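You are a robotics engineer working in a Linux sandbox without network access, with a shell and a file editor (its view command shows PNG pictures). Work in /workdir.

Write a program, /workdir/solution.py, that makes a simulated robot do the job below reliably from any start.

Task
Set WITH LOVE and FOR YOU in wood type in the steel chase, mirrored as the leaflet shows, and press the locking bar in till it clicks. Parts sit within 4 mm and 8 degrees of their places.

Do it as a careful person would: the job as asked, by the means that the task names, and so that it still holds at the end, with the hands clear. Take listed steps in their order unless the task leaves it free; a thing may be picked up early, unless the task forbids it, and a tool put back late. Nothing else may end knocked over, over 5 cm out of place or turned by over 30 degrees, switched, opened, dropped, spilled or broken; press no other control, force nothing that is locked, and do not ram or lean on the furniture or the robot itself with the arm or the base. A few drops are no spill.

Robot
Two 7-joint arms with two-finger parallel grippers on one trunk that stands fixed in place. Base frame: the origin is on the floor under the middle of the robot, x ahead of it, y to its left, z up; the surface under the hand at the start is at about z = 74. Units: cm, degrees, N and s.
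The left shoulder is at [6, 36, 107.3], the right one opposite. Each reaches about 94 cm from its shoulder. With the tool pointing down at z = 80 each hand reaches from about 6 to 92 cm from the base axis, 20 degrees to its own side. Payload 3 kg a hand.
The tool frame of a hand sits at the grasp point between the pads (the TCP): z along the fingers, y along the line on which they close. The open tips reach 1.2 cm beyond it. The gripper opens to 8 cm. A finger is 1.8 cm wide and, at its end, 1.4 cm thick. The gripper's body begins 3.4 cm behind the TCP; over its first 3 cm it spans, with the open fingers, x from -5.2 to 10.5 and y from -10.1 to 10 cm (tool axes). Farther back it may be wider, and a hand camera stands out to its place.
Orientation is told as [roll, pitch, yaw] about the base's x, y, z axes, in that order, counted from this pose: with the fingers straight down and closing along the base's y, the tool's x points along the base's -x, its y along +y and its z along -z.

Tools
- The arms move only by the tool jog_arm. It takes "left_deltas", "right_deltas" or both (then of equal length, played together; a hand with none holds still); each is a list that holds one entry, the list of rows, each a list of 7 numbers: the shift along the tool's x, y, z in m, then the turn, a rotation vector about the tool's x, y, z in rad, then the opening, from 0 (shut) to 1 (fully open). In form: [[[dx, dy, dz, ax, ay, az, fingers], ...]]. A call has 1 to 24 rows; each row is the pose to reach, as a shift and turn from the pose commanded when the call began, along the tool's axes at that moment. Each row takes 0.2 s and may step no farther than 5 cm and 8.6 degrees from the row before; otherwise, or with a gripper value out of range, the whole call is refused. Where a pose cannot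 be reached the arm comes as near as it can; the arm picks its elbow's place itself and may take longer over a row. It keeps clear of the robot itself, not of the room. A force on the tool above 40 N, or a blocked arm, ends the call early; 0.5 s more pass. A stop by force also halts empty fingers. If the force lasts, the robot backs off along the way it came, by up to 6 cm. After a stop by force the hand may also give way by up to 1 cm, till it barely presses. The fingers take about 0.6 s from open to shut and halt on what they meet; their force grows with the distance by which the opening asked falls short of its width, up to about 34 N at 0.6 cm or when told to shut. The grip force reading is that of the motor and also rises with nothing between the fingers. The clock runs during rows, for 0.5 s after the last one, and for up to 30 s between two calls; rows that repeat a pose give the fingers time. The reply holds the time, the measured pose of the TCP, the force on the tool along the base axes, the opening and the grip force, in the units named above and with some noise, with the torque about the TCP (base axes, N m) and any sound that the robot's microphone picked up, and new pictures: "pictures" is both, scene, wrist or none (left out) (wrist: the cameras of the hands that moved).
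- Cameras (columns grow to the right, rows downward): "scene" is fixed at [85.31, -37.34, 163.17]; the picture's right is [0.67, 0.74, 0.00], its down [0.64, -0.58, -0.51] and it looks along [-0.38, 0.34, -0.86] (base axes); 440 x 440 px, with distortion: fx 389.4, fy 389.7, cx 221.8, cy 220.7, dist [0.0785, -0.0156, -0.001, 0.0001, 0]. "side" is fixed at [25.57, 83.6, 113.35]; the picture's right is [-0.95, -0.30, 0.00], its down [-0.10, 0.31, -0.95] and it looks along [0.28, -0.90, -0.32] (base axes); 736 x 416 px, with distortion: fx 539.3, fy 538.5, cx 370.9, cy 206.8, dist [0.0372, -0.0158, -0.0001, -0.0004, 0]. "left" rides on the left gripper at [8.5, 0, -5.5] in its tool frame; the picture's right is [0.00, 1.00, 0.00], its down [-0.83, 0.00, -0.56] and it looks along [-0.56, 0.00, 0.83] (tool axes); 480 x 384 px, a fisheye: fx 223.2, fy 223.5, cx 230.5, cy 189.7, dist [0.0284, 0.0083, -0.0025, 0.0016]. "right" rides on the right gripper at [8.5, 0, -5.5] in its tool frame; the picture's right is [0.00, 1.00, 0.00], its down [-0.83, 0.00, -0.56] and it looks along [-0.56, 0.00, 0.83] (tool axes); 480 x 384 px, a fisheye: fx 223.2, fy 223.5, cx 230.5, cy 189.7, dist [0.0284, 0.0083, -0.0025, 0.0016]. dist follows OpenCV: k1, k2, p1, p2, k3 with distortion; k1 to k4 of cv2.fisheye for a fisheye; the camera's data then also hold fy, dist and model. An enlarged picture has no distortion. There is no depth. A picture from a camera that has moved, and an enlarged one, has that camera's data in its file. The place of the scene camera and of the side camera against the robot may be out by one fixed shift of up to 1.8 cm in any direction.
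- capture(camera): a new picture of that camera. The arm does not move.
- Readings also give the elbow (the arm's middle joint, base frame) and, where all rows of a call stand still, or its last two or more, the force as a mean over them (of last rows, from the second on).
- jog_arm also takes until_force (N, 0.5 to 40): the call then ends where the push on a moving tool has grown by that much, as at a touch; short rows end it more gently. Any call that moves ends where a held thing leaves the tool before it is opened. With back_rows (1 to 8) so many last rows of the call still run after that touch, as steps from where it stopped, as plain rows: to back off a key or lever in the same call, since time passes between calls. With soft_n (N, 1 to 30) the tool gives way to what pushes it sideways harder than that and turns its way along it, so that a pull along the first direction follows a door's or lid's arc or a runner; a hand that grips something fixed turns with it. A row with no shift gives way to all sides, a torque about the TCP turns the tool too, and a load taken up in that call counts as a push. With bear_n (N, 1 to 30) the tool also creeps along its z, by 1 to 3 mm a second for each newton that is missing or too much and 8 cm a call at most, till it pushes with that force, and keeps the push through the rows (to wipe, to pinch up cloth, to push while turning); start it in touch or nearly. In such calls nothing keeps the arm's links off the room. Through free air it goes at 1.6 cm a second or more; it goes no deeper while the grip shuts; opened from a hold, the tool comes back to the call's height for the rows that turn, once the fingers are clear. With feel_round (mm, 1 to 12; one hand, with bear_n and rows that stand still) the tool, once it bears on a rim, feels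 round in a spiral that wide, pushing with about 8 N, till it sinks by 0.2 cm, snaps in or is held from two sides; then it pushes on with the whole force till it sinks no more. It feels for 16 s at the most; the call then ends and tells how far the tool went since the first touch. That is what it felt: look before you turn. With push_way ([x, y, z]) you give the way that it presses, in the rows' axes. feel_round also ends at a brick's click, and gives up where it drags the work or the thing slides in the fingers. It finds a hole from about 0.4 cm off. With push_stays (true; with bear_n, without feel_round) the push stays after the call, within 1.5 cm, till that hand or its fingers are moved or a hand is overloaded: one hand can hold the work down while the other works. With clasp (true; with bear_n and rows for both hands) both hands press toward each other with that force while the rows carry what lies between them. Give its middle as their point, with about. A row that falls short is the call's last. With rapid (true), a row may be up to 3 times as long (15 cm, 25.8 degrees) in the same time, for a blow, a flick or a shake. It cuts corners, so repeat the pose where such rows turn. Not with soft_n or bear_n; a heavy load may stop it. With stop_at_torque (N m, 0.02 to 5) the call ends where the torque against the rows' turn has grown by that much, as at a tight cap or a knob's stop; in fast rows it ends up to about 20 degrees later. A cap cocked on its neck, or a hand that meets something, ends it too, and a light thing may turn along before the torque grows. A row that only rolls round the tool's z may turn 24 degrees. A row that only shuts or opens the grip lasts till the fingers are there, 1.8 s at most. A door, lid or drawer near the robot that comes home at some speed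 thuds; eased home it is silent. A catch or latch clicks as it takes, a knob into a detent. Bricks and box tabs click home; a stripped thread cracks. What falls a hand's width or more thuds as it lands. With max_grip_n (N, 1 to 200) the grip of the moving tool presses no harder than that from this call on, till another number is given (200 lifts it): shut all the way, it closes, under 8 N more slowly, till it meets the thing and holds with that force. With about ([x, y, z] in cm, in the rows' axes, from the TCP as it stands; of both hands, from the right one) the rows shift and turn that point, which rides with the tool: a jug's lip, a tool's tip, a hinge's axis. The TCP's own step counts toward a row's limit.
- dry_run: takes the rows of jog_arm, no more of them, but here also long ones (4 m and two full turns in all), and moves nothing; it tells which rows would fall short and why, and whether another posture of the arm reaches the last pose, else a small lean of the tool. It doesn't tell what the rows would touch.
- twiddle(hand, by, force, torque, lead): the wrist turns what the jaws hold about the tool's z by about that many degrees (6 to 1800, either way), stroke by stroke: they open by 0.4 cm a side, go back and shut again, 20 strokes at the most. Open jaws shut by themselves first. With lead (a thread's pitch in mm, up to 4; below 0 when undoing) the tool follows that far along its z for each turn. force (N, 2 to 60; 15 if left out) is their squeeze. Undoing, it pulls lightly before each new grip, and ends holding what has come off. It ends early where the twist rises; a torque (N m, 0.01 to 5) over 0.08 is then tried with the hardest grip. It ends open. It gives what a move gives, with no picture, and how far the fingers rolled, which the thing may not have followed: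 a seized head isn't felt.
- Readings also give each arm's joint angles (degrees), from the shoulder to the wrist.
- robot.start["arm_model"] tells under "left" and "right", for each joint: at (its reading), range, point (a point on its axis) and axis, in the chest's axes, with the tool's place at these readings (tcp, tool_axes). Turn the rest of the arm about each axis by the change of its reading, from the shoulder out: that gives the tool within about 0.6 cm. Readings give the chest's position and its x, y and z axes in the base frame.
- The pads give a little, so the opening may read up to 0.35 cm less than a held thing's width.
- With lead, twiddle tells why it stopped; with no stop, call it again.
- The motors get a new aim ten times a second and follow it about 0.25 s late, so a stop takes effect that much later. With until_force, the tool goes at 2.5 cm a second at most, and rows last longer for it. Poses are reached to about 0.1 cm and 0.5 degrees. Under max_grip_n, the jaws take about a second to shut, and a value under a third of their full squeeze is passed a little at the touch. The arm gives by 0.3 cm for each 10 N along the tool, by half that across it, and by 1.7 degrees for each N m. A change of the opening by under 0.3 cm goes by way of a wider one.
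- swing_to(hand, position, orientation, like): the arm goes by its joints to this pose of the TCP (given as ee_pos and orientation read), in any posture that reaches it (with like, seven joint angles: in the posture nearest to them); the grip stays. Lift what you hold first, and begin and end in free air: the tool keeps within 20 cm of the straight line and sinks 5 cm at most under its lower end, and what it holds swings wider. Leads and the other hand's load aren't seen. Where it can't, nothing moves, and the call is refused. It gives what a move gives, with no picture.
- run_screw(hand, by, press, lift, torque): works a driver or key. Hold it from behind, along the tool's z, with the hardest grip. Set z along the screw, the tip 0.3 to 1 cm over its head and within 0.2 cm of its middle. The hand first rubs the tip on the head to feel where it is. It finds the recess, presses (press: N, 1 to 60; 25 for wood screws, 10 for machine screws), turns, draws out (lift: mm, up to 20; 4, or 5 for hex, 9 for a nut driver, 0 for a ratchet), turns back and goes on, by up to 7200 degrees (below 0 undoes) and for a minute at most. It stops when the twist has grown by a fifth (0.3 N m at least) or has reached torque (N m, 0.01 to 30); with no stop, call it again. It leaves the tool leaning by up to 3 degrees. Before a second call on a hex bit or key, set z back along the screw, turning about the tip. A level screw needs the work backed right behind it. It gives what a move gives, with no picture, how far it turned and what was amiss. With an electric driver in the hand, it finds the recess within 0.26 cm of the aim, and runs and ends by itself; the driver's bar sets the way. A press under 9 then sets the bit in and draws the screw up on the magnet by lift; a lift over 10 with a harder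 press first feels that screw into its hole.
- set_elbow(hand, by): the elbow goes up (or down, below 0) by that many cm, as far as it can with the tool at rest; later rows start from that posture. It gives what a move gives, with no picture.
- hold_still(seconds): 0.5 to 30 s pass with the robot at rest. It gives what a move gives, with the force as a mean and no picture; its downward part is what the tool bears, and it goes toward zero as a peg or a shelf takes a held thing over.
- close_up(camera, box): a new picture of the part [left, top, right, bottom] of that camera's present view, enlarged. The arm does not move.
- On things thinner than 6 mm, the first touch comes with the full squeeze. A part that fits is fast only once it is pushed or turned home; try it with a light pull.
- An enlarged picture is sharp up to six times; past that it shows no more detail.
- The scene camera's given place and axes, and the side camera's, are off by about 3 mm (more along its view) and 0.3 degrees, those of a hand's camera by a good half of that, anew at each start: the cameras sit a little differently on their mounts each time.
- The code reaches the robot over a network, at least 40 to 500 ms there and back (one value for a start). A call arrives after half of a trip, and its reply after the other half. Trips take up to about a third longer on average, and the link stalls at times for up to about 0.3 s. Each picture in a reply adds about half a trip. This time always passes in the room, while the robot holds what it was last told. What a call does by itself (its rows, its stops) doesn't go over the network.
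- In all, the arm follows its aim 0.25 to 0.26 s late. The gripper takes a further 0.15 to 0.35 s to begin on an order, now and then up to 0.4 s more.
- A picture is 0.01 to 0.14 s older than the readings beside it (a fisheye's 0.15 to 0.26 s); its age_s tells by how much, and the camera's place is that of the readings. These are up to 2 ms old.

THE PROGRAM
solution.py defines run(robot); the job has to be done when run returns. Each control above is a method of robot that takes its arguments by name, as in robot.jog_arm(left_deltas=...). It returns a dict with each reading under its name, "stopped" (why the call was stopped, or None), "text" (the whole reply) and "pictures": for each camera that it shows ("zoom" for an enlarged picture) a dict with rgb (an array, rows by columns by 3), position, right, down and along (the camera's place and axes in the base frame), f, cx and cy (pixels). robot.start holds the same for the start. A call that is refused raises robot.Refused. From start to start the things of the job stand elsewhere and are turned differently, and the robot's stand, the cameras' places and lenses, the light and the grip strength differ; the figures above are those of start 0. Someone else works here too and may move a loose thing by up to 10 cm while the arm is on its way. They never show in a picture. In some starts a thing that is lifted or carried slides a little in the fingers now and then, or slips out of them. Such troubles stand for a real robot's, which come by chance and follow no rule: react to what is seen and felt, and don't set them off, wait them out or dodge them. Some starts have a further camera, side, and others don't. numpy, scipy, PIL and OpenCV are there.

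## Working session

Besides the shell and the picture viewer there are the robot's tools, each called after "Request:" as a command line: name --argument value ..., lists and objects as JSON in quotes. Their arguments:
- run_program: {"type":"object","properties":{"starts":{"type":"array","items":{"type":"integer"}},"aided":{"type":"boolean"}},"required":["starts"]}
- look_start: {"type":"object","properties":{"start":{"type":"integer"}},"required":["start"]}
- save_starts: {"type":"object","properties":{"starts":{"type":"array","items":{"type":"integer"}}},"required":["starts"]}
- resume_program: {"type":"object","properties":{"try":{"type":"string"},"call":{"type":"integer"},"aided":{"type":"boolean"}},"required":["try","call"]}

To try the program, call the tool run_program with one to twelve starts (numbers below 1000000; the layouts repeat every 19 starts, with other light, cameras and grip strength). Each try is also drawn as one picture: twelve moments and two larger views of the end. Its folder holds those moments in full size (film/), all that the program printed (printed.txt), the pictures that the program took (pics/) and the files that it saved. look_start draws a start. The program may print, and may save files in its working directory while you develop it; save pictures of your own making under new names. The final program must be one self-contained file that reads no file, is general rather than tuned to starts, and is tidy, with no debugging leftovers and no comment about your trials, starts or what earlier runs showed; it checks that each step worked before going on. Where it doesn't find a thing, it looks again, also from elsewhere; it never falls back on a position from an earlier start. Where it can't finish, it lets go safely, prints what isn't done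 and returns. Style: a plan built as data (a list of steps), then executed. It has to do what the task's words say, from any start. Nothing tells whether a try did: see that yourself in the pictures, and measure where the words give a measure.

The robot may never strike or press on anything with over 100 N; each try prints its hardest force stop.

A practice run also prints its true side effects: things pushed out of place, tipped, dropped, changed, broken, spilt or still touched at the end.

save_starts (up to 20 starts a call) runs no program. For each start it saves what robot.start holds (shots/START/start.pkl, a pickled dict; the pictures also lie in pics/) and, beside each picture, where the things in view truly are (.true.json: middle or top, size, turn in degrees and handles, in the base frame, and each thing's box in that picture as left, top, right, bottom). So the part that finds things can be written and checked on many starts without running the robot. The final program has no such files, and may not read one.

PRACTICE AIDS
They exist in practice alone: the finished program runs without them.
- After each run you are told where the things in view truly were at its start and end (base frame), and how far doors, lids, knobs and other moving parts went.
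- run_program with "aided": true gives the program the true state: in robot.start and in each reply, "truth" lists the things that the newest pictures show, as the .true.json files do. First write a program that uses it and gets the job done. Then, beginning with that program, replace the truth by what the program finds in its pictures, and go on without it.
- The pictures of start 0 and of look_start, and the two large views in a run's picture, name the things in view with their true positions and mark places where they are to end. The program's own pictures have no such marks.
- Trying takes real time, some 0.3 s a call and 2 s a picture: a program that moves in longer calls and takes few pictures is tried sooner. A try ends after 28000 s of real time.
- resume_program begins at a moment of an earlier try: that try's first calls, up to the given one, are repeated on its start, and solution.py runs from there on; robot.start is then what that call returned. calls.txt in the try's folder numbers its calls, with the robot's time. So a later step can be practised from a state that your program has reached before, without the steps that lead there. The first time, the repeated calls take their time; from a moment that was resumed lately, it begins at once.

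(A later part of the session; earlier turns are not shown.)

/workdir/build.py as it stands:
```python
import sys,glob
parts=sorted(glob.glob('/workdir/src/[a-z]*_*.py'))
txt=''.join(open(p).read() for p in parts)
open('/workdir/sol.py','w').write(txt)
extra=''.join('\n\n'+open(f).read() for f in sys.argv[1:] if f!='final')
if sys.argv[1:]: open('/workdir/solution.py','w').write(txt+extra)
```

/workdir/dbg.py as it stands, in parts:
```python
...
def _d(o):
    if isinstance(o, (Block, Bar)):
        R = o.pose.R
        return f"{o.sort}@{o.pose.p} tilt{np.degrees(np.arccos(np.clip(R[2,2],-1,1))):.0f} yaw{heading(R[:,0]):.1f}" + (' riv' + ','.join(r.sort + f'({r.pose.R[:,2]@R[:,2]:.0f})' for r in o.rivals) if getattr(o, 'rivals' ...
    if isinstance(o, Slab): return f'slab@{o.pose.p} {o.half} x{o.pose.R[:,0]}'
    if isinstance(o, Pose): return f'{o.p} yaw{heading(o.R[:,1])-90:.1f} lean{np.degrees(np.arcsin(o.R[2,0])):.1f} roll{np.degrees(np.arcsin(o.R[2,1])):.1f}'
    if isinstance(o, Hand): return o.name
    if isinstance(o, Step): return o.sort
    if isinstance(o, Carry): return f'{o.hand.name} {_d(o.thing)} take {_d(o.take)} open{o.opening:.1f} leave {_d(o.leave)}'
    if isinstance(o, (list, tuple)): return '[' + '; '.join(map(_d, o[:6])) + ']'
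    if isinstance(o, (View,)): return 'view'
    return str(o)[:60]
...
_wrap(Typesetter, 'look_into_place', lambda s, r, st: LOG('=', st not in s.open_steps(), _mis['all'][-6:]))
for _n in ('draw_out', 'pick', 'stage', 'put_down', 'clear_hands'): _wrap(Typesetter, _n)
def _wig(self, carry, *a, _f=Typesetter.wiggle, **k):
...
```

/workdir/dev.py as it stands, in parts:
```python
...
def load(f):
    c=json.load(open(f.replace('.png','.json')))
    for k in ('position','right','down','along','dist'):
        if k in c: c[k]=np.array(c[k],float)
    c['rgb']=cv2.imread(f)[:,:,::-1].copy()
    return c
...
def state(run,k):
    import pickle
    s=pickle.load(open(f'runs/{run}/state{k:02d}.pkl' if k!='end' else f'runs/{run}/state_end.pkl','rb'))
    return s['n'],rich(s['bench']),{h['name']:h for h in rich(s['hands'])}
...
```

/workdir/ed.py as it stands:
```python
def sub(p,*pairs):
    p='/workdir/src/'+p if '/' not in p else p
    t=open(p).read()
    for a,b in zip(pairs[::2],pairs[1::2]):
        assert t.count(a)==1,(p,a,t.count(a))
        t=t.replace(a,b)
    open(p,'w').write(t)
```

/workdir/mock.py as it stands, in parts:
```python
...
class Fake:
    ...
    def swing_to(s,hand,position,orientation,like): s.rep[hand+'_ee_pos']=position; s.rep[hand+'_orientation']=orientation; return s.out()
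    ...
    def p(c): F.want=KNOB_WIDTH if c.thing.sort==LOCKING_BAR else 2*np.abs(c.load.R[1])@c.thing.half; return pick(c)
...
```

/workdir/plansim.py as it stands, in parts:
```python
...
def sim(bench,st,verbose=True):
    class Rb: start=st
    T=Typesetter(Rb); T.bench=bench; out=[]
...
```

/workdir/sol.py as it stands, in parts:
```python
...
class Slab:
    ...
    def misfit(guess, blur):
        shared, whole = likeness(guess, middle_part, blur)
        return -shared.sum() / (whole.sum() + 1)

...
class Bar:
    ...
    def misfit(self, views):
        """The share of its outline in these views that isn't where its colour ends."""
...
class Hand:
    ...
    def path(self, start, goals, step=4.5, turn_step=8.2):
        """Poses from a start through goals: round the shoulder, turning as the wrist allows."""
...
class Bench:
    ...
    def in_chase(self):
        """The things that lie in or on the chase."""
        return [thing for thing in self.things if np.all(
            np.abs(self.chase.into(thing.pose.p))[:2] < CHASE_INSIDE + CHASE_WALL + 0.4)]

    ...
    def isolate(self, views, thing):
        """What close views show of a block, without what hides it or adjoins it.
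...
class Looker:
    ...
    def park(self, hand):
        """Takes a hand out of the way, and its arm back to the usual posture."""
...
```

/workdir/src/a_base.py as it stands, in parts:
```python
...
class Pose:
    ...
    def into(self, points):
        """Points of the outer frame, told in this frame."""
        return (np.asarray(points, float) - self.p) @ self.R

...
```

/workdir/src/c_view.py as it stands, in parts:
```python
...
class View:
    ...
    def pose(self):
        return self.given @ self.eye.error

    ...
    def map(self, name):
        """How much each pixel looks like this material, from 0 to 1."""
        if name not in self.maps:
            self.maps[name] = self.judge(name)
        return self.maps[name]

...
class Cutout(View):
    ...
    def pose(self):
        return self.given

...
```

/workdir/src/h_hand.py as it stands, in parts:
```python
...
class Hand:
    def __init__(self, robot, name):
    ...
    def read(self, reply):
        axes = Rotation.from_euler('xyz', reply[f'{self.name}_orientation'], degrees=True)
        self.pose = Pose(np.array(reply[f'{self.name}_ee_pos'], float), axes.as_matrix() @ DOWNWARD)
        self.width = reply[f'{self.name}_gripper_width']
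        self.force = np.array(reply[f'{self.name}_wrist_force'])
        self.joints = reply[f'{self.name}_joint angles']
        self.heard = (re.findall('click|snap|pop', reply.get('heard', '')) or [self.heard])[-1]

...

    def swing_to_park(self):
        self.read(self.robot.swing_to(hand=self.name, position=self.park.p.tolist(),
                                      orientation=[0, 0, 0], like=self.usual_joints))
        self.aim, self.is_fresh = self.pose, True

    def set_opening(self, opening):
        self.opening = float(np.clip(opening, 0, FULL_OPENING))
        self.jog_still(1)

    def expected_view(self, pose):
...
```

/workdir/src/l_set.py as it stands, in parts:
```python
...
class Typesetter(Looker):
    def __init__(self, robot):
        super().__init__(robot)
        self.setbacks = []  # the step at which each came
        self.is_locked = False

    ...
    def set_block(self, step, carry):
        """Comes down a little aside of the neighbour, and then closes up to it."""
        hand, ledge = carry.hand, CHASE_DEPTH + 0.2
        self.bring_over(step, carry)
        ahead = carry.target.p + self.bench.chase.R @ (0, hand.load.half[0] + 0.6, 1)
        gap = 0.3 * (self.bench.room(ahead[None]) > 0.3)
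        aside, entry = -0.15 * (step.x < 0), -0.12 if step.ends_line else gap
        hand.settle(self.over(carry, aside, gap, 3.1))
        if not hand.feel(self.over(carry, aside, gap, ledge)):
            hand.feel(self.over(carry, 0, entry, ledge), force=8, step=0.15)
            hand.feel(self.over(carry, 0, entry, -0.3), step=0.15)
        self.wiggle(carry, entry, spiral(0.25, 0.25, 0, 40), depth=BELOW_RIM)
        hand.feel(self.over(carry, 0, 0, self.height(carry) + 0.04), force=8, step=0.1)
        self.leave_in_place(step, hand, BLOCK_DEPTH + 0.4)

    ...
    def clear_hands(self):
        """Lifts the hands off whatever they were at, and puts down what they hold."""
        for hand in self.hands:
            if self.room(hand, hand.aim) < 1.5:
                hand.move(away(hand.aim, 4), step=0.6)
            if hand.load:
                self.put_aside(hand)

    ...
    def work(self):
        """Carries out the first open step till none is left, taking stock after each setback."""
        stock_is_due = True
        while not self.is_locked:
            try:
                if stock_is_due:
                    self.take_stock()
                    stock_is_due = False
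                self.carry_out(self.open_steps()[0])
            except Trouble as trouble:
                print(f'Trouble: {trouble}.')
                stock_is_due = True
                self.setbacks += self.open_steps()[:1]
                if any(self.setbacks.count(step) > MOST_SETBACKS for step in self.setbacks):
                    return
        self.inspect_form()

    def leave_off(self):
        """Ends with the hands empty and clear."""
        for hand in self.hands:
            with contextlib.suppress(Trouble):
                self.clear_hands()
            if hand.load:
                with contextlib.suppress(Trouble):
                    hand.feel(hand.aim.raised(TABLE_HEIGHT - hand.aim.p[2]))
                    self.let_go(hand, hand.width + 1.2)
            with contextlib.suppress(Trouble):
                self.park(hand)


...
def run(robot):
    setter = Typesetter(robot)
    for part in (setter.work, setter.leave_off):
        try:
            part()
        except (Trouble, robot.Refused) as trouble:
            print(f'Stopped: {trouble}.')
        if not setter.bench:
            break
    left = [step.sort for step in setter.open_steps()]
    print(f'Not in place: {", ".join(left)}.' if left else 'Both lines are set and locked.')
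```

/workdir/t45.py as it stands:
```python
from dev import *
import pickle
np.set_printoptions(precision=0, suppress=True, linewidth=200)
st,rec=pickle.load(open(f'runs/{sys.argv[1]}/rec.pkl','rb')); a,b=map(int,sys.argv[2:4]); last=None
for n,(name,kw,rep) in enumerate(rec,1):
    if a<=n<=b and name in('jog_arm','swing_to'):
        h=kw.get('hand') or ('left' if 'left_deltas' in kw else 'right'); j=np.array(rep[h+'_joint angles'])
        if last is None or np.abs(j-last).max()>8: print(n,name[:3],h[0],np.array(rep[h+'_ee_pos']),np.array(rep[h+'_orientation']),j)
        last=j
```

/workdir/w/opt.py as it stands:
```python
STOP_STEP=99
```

View /workdir/runs/017_start48/film.png

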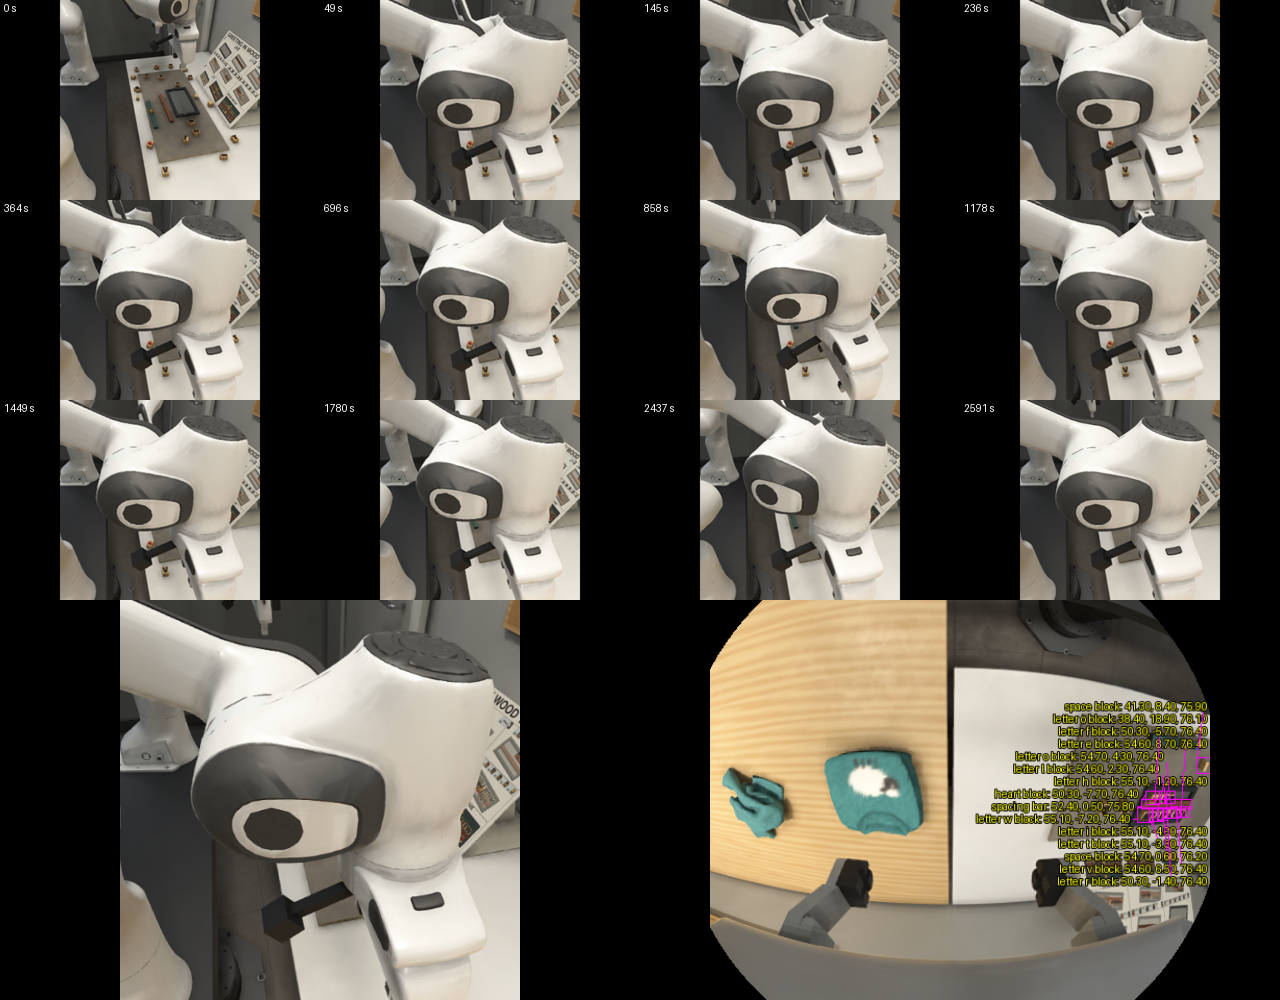

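```bash
cd /workdir && tail -5 runs/017_start48/calls.txt | cut -c1-200; python3 t45.py 017_start48 1893 1920; grep -c . runs/017_start48/calls.txt; grep 'swing' runs/017_start48/calls.txt | wc -l; for s in 12 13 14 15 16 17 18 43 45 46 48; do echo -n "$s: "; grep -h 'in hand' runs/017_start$s/log.txt | awk '{printf "%.2f ", $NF}'; echo; done; grep -h '] *= True' runs/017_start48/log.txt | awk '{printf "%s ", $NF}'
```

```text
1911 2576.5 s jog_arm
1912 2576.6 s close_up
1913 2582.2 s jog_arm
1914 2583.4 s jog_arm
1915 2591.0 s swing_to
1893 jog l [41.  9. 83.] [ -0.   0. -90.] [ 57.  11. -18. 148.   9.  22. -60.]
1895 jog l [ 37.  52. 103.] [-0.  0.  0.] [  8. -40. -34. 156. -24.  61.  -8.]
1896 swi l [ 37.  52. 103.] [ 0. -0. -0.] [-11. -35. -16. 157. -11.  57. -19.]
1898 jog r [ 40. -11.  98.] [ 0. -0. -0.] [-19. -24.  54. 148.  25.  49.  17.]
1902 jog r [50.  1. 89.] [ 0. 10. 10.] [-10.  34.  52. 114. -26.  56.  46.]
1905 jog r [53. -2. 90.] [ 0. -0. 90.] [-23.  39.  63. 117. -45.  53. -25.]
1908 jog r [52.  0. 92.] [ 0. 30. 90.] [  3.  42.  51.  96. -48.  88. -20.]
1911 jog r [53.  1. 88.] [  0.  -0. 170.] [-24.  52.  68. 113. -58.  60. -97.]
1913 jog r [ 38. -50. 103.] [ 0. -0.  8.] [-148.   52.  128.  154.  -42.   70.    3.]
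1915 swi r [ 37. -52. 103.] [ 0. -0. -0.] [  7. -40. -34. 156. -24.  61.  -8.]
1915
43
12: 0.00 0.03 0.03 0.07 0.06 0.05 0.10 0.07 0.08 0.06 0.04 0.07 0.04 0.05 0.07 0.08 0.07 0.05 0.06 0.05 
13: 0.00 0.04 0.06 0.05 0.04 0.06 0.12 0.07 0.08 0.07 0.07 0.09 0.07 0.03 0.09 0.06 0.06 0.07 0.08 0.05 
14: 0.12 0.07 0.04 0.04 0.10 0.04 0.08 0.08 0.04 0.03 0.06 0.08 0.07 0.07 0.05 0.09 0.04 0.07 0.10 0.05 
15: 0.00 0.07 0.04 0.06 0.08 0.03 0.05 0.05 0.05 0.09 0.06 0.04 0.08 0.08 0.03 0.08 0.07 0.09 0.05 0.05 
16: 0.00 0.07 0.06 0.06 0.05 0.07 0.08 0.06 0.06 0.07 0.05 0.05 0.08 0.06 0.05 0.09 0.08 0.07 0.06 0.03 
17: 0.00 0.03 0.01 0.06 0.08 0.06 0.05 0.06 0.05 0.04 0.04 0.04 0.07 0.05 0.05 0.06 0.07 0.08 0.04 0.05 
18: 0.00 0.03 0.04 0.04 0.05 0.04 0.06 0.07 0.06 0.07 0.05 0.05 0.09 0.06 0.04 0.05 0.06 0.05 0.07 0.04 0.05 
43: 0.00 0.04 0.09 0.06 0.05 0.05 0.08 0.05 0.08 0.05 0.04 0.09 0.06 0.05 0.06 0.04 0.06 0.05 0.05 0.05 0.05 
45: 0.00 0.04 0.04 0.08 0.06 0.07 0.15 0.04 0.06 0.06 0.05 0.04 0.07 0.06 0.05 0.07 0.05 0.06 0.06 0.07 0.05 
46: 0.00 0.04 0.04 0.08 0.06 0.07 0.07 0.07 0.05 0.08 0.09 0.06 0.07 0.05 0.04 0.06 0.09 0.05 0.04 0.05 
48: 0.00 0.06 0.04 0.04 0.08 0.10 0.07 0.09 0.05 0.08 0.07 0.15 0.09 0.07 0.24 
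0.00 0.00 0.06 0.07 0.07 0.04 0.05 0.07 0.16 0.39 0.08 0.40 0.04 0.04 0.46 0.07 0.33 0.05 0.67 0.05 0.53 0.05 0.39 0.08 0.45 0.05 0.41 0.07 0.08 0.06 0.38 0.04 0.10 0.39 0.06 0.06 0.15 0.35 0.05 
```

```bash
cd /workdir && export OMP_NUM_THREADS=1 && python3 - <<'E'
from ed import sub
sub('h_hand.py','''    def swing_to_park(self):
        self.read(self.robot.swing_to(hand=self.name, position=self.park.p.tolist(),
                                      orientation=[0, 0, 0], like=self.usual_joints))
        self.aim, self.is_fresh = self.pose, True
''','''    def swing_to_park(self):
        """Asks up to three times, since the robot does not always find the way at once."""
        for _ in range(3):
            with contextlib.suppress(self.robot.Refused):
                self.read(self.robot.swing_to(hand=self.name, position=self.park.p.tolist(),
                                              orientation=[0, 0, 0], like=self.usual_joints))
                self.aim, self.is_fresh = self.pose, True
                return
''')
sub('l_set.py','''        super().__init__(robot)
''','''        super().__init__(robot)
        self.troubles = Trouble, robot.Refused
''','''            except Trouble as trouble:
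                print(f'Trouble''','''            except self.troubles as trouble:
                print(f'Trouble''','''            with contextlib.suppress(Trouble):
                self.clear_hands()''','''            with contextlib.suppress(*self.troubles):
                self.clear_hands()''','''                with contextlib.suppress(Trouble):
                    hand.feel''','''                with contextlib.suppress(*self.troubles):
                    hand.feel''','''            with contextlib.suppress(Trouble):
                self.park''','''            with contextlib.suppress(*self.troubles):
                self.park''','except (Trouble, robot.Refused) as trouble','except setter.troubles as trouble')
sub('./dbg.py',"lean{np.degrees(np.arcsin(o.R[2,0])):.1f} roll{np.degrees(np.arcsin(o.R[2,1])):.1f}","lean{np.degrees(np.arcsin(np.clip(o.R[2,0],-1,1))):.1f} roll{np.degrees(np.arcsin(np.clip(o.R[2,1],-1,1))):.1f}",
"for _n in ('draw_out', 'pick',","""def _meas(self, thing, views, _f=Bench.measure):
    r = _f(self, thing, views)
    if views: thing.misfit(self.isolate(views, thing))
    return r
Bench.measure = _meas
for _n in ('draw_out', 'pick',""")
sub('./plansim.py','class Rb: start=st','class Rb: start=st; Refused=KeyError')
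E
python3 build.py dbg.py w/opt.py && (python3 mock.py 012_start6 & python3 mock.py 012_start9:0.03; wait) | tail -3; for s in 13 18 43; do n=$(grep -m2 '!!' runs/017_start$s/log.txt | tail -1 | sed 's/\[ *\([0-9]*\).*/\1/'); ./lq 017_start$s $((n-32)) $((n+1)) 150; echo; done
```

```text
Trouble: the O slipped out of the fingers.
Trouble: the U slipped out of the fingers.
012_start9 [] sim 1062 cpu 10 over type, detours [0, 7]
558 > pick left heart@[36.8 4.9 75.0] yaw-66 take [36.7 5.0 76.6] yaw-66 open4.1 leave [ 55.2 -12.5 77.8] yaw-89
560 = True heart@[36.8 5.0 75.0] yaw-65 mf 0.0
569 in hand: moved [-0.0 -0.0 0. ] [-0. 0.1 -0. ] w 2.4 mf 0.0 0.0671575846833579
576 jog 3.0} [ 55.4 -12.0 78.8] [ 0. -0.2 -90.1] F [-0.1 0.3 -0.6] w 2.4 STOP3
577 wiggle from 1.0 at [0.1 0.3 1.0]
584 = True heart@[ 55.1 -12.4 76.2] yaw-90 mf 0.4
584 ==== STEP 11 F [-3.0 -6.1]
586 > pick right F@[ 45.2 -22.1 75.9] yaw-123 take [ 45.3 -22.0 77.5] yaw56 open4.1 leave [ 55.2 -10.4 77.8] yaw-269
588 !! the F is not where it was
588 > measure_chase

723 = [O@[53.4 17.6 75.9] yaw89] mf 0.0
728 > pick left O@[31.6 26.8 75.0] yaw164 take [31.5 26.8 76.6] yaw-15 open4.1 leave [50.2 -3.5 77.8] yaw-90
730 = True O@[31.5 26.8 75.0] yaw162 mf 0.0
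743 in hand: moved [0.2 0. 0.0] [-0. -0.2 0. ] w 2.4 mf 0.0 0.0132594573939626
746 jog 3.0} [50.1 -3.4 80.4 ] [ 0. 0.2 -90. ] F [1.1 0.2 1. ] w 2.4 STOP5
747 wiggle from 2.4 at [-0.0 0.2 2.4]
747 !! the O does not go down into the chase

969 wiggle from -0.0 at [-0.0 0.4 -0. ]
975 = True U@[60.2 6.6 76.2] yaw-90 mf 0.3
975 ==== STEP 18 heart [-3.0 8.2]
977 > pick right heart@[ 57.4 -27.5 75.9] yaw-90 take [ 57.4 -27.4 77.5] yaw89 open4.1 leave [60.2 8.7 77.8] yaw89
979 = True heart@[ 57.3 -27.5 75.9] yaw-90 mf 0.0
991 in hand: moved [-0.0 0.0 0. ] [0. 0.1 0. ] w 2.4 mf 0.0 0.02702299193789194
996 jog 3.0} [60.1 8.7 80.0] [-0.1 -0.1 90.1] F [0.1 0.4 0.9] w 2.4 STOP6
997 wiggle from 2.2 at [-0.0 0.0 2.2]
997 !! the heart does not go down into the chase
```

```bash
cd /workdir && sed -n '/STEP 18/,/!!/p' runs/017_start43/log.txt | cut -c1-200; cat > t48.py <<'E'
from dev import *
import pickle
np.set_printoptions(precision=2, suppress=True, linewidth=200)
st,rec=pickle.load(open(f'runs/{sys.argv[1]}/rec.pkl','rb')); a,b=map(int,sys.argv[2:4])
for n,(name,kw,rep) in enumerate(rec,1):
    if a<=n<=b and name=='jog_arm':
        h='left' if 'left_deltas' in kw else 'right'; rows=np.array(kw[h+'_deltas'][0])
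        print(n,h[0],len(rows),rows[-1,:3]*100,{k:v for k,v in kw.items() if 'deltas' not in k},np.array(rep[h+'_ee_pos']),np.array(rep[h+'_orientation']),np.array(rep[h+'_wrist_force']),rep[h+'_gripper_width'],(rep['stopped'] or '')[:18])
E
python3 t48.py 017_start43 990 998; python3 t48.py 017_start18 742 748; python3 - <<'E'
import os,sys; os.chdir('/workdir'); sys.path.insert(0,'.')
from dev import *
n,B,h=state('017_start43',18)
print([ (l.pose.p) for l in B.lumps]); print([(t.sort,B.chase.into(t.pose.p).round(2)) for t in B.in_chase()][-4:])
E
```

```text
[ 975 1226.2] ==== STEP 18 heart [-3.08  8.21]
[ 977 1230.0] > pick right heart@[ 57.41 -27.54  75.97] tilt0 yaw-90.7 take [ 57.41 -27.44  77.51] yaw89.3 lean-0.0 roll0.0 open4.1 leave [60.22  8.78 77.81] yaw89.9 lean0.0 roll-0.0
[ 978 1233.1]  > confirm right heart@[ 57.41 -27.54  75.97] tilt0 yaw-90.7
[ 979 1233.1]  = True heart@[ 57.38 -27.55  75.97] tilt0 yaw-90.4 in chase [ -5.84 -28.03  -0.14] mf 0.04
[ 983 1238.0]    jog {'until_force': 3.0} [ 57.17 -27.34  77.44] [ 0.1 -0.1 89.7] F [0.4 0.2 0.2] w 4.12 
[ 991 1248.1] in hand: moved [-0.02  0.01  0.  ] [0.   0.13 0.  ] w 2.47 mf 0.05 0.052702299193789194
[ 996 1253.5]   jog {'until_force': 3.0} [60.19  8.77 80.04] [-0.1 -0.1 90.1] F [0.1 0.4 0.9] w 2.47 stopped in row 6 (right hand): the force on the tool changed by as much as was asked; the 
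[ 997 1254.3] wiggle from 2.25 at [-0.04  0.05  2.25]
[ 997 1254.3] !! the heart does not go down into the chase
[1104 1371.8] ==== STEP 18 heart [-3.08  8.21]
[1107 1378.4] > pick left heart@[51.3   8.65 75.97] tilt0 yaw-90.5 take [51.3   8.76 77.51] yaw-90.5 lean0.0 roll-0.0 open4.1 leave [60.22  8.78 77.81] yaw-90.1 lean-0.0 roll0.0
[1108 1381.8]  > confirm left heart@[51.3   8.65 75.97] tilt0 yaw-90.5
[1109 1381.8]  = True heart@[51.31  8.67 75.97] tilt0 yaw-90.1 in chase [-11.99   8.18  -0.14] mf 0.04
[1114 1387.8]    jog {'until_force': 3.0} [51.1   8.85 77.57] [ -0.1   0.  -90.2] F [ 0.9 -0.2 -0.3] w 4.07 
[1122 1396.5] in hand: moved [-0.16 -0.   -0.01] [-0.    0.24 -0.  ] w 2.47 mf 0.05 0.04958294717330862
[1126 1402.1]   jog {'until_force': 3.0} [60.18  9.23 78.82] [  0.   -0.6 -89.9] F [-0.7 -0.4 -0.2] w 2.47 
[1127 1403.3]   jog {'until_force': 8} [60.28  8.8  78.92] [  0.   -0.6 -89.9] F [ 0.   0.4 -0.1] w 2.47 
[1128 1406.0]   jog {'until_force': 3.0} [60.33  8.83 77.72] [  0.   -0.6 -89.9] F [ 0.1 -0.1  0.4] w 2.47 stopped in row 10 (left hand): the force on the tool changed by as much as was asked; the 
[1129 1406.8] wiggle from -0.06 at [ 0.12 -0.07 -0.06]
[1129 1406.8] wiggle -> None [ 0.12 -0.07 -0.06]
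[1130 1407.8]   jog {'until_force': 8} [60.25  8.9  77.77] [ -0.1   0.  -90.3] F [ 0.8 -2.   0.3] w 2.47 
[1134 1412.9] > confirm left heart@[60.24  8.65 76.26] tilt0 yaw-90.3
[1135 1412.9] = True heart@[60.27  8.66 76.27] tilt0 yaw-90.5 in chase [-3.03  8.19  0.16] mf 0.47
[1135 1412.9] ==== STEP 19 locking bar [3.4 0. ]
[1135 1412.9] > inspect
[1159 1422.4] inspect sp 0.00,0.00 0; W -0.03,-0.00 -0; I -0.01,-0.02 -0; T -0.00,-0.11 0; H -0.02,0.00 -0; sp 0.04,0.03 0; L 0.00,0.03 0; O -0.03,-0.04 0; V 0.03,-0.01 -0; E 0.01,-0.01 0; he -0.01,-0
[1160 1422.4] > pick left locking bar@[44.84  4.3  75.41] tilt11 yaw114.5 take [44.21  4.2  77.47] yaw-155.5 lean9.8 roll4.6 open3.2 leave [66.93  0.45 77.96] yaw-0.1 lean-0.0 roll-0.0
[1161 1429.0]  > confirm left locking bar@[44.84  4.3  75.41] tilt11 yaw114.5
[1164 1429.0]  = True locking bar@[44.59  4.31 75.3 ] tilt11 yaw114.2 in chase [-18.69   3.81  -0.81] mf 0.06
[1169 1435.4]    jog {'until_force': 3.0} [44.2   4.13 77.41] [   4.4    9.8 -155.1] F [-0.1  0.   0.2] w 3.2 
[1176 1442.7]   dry left hand would fall short: row 4 (row 4: the arm is stretched; short by 1.6 cm and 6.0 degrees; another posture of the arm reaches the last pose)
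[1182 1450.3] in hand: moved [-0.05 -0.02 -0.01] [0.08 0.2  0.08] w 1.51 mf 0.05 0.051724137931034475
[1187 1456.3]   jog {'until_force': 3.0} [68.67  0.46 79.15] [-0.1 -0.4 -0.2] F [-0.2 -0.4 -0.8] w 1.51 
[1188 1460.8]   jog {'until_force': 4} [66.82  0.49 79.25] [-0.1 -0.4 -0.1] F [ 1.4 -1.  -0.1] w 1.51 stopped in row 18 (left hand): the force on the tool changed by as much as was asked; the 
[1193 1467.9]   jog {'until_force': 3.0} [66.82  0.55 78.08] [ 0.2  0.  -0.1] F [ 1.3  0.2 -0.2] w 1.51 stopped in row 13 (left hand): the force on the tool changed by as much as was asked; the 
[1194 1468.7] wiggle from 0.1 at [0.01 0.08 0.1 ]
[1194 1468.7] wiggle -> None [0.01 0.08 0.1 ]
[1195 1470.9] SOUND ['heard: snap']
[1195 1470.9]   jog {'bear_n': 15} [67.04  0.51 77.93] [-0.1 -0.4 -0.1] F [ 3.   0.5 13.9] w 1.51 
[1196 1472.3]   jog {'bear_n': 3} [66.94  0.55 77.92] [-0.1 -0.4  0. ] F [ 4.2 -2.   2.5] w 1.51 
[1200 1477.9] > inspect
[1224 1485.6] inspect sp 0.00,0.00 0; W -0.15,-0.03 0; I -0.17,0.08 0; T -0.16,0.07 0; H -0.25,0.02 0; sp -0.19,0.00 0; L -0.18,0.10 0; O -0.21,0.16 0; V -0.19,0.12 0; E -0.20,0.10 0; he -0.14,0.05 -0
[1224 1485.6] > clear_hands
[1225 1490.9] > clear_hands
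[1225 1490.9] cpu 70.20827713700001
990 r 10 [-36.17   0.07   1.13] {} [57.68  9.01 81.98] [ 0.   0.1 89.7] [-0.4 -0.5 -0.4] 2.47 
993 r 3 [-0.06 -2.43  1.13] {} [59.88  8.96 81.08] [ 0.1  0.  89.6] [-0.4 -0.3 -0.2] 2.47 
994 r 2 [-0.06 -0.18  0.18] {} [60.06  9.05 80.97] [-0.2 -0.3 90.1] [ 1.  -0.7 -0.2] 2.47 
995 r 2 [ 0.01 -0.01  0.03] {} [60.17  8.96 80.86] [-0.2 -0.3 90.1] [-0.9  0.  -0.6] 2.47 
996 r 8 [-0.02  0.04  1.99] {'until_force': 3.0} [60.19  8.77 80.04] [-0.1 -0.1 90.1] [0.1 0.4 0.9] 2.47 stopped in row 6 (
997 r 1 [0. 0. 0.] {} [60.19  8.78 80.03] [-0.1 -0.1 90.1] [ 0.3  0.6 -0.1] 2.47 
998 r 8 [-0.01  0.   -4.  ] {} [60.25  8.74 84.14] [-0.1 -0.1 90.1] [-0.2  0.1 -0.3] 2.47 
742 l 10 [-24.38 -24.06   0.19] {} [47.41 -3.33 82.32] [  0.    0.2 -90. ] [-0.3  0.  -0.1] 2.43 
745 l 3 [-0.1   2.65  1.25] {} [50.06 -3.5  81.12] [  0.    0.2 -90. ] [ 0.   0.6 -0.1] 2.43 
746 l 9 [ 0.01 -0.    2.01] {'until_force': 3.0} [50.18 -3.49 80.4 ] [  0.    0.2 -90. ] [1.1 0.2 1. ] 2.43 stopped in row 5 (
747 l 1 [0. 0. 0.] {} [50.18 -3.49 80.4 ] [  0.    0.2 -90. ] [-0.7 -0.7  0.8] 2.43 
748 l 8 [ 0.01  0.   -4.  ] {} [50.12 -3.64 84.35] [  0.    0.2 -90. ] [-0.1  0.7 -0.3] 2.43 
[]
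[('space', array([-3.14, -0.25,  0.1 ])), ('Y', array([-3.05,  1.67,  0.16])), ('O', array([-3.1 ,  3.74,  0.16])), ('U', array([-3.07,  6.21,  0.16]))]
```

```bash
cd /workdir && export OMP_NUM_THREADS=1 && ./lq 017_start13 588 700 150 | grep ' F@\|pick' | head -5; python3 - <<'E'
from ed import sub
sub('l_set.py',"gap = 0.3 * (self.bench","gap = 0.5 * (self.bench")
E
python3 build.py dbg.py w/opt.py && python3 mock.py 012_start6; cp -r src w/bak/src_018
```

```text
666 F@[ 51.0 -23.0 75.9] yaw-125
670 > pick right F@[ 51.0 -23.0 75.9] yaw-125 take [ 51.1 -22.9 77.5] yaw55 open4.1 leave [ 55.2 -10.4 77.8] yaw-269
672 = True F@[ 50.9 -23.1 75.9] yaw-125 mf 0.0
698 = True F@[ 55.2 -10.5 76.2] yaw-89 mf 0.4
700 > pick left O@[61.4 12.3 75.9] yaw96 take [61.3 12.3 77.5] yaw-83 open4.1 leave [55.2 -8.4 77.8] yaw-89
012_start6 [] sim 814 cpu 9 over type, detours [0, 6]
```

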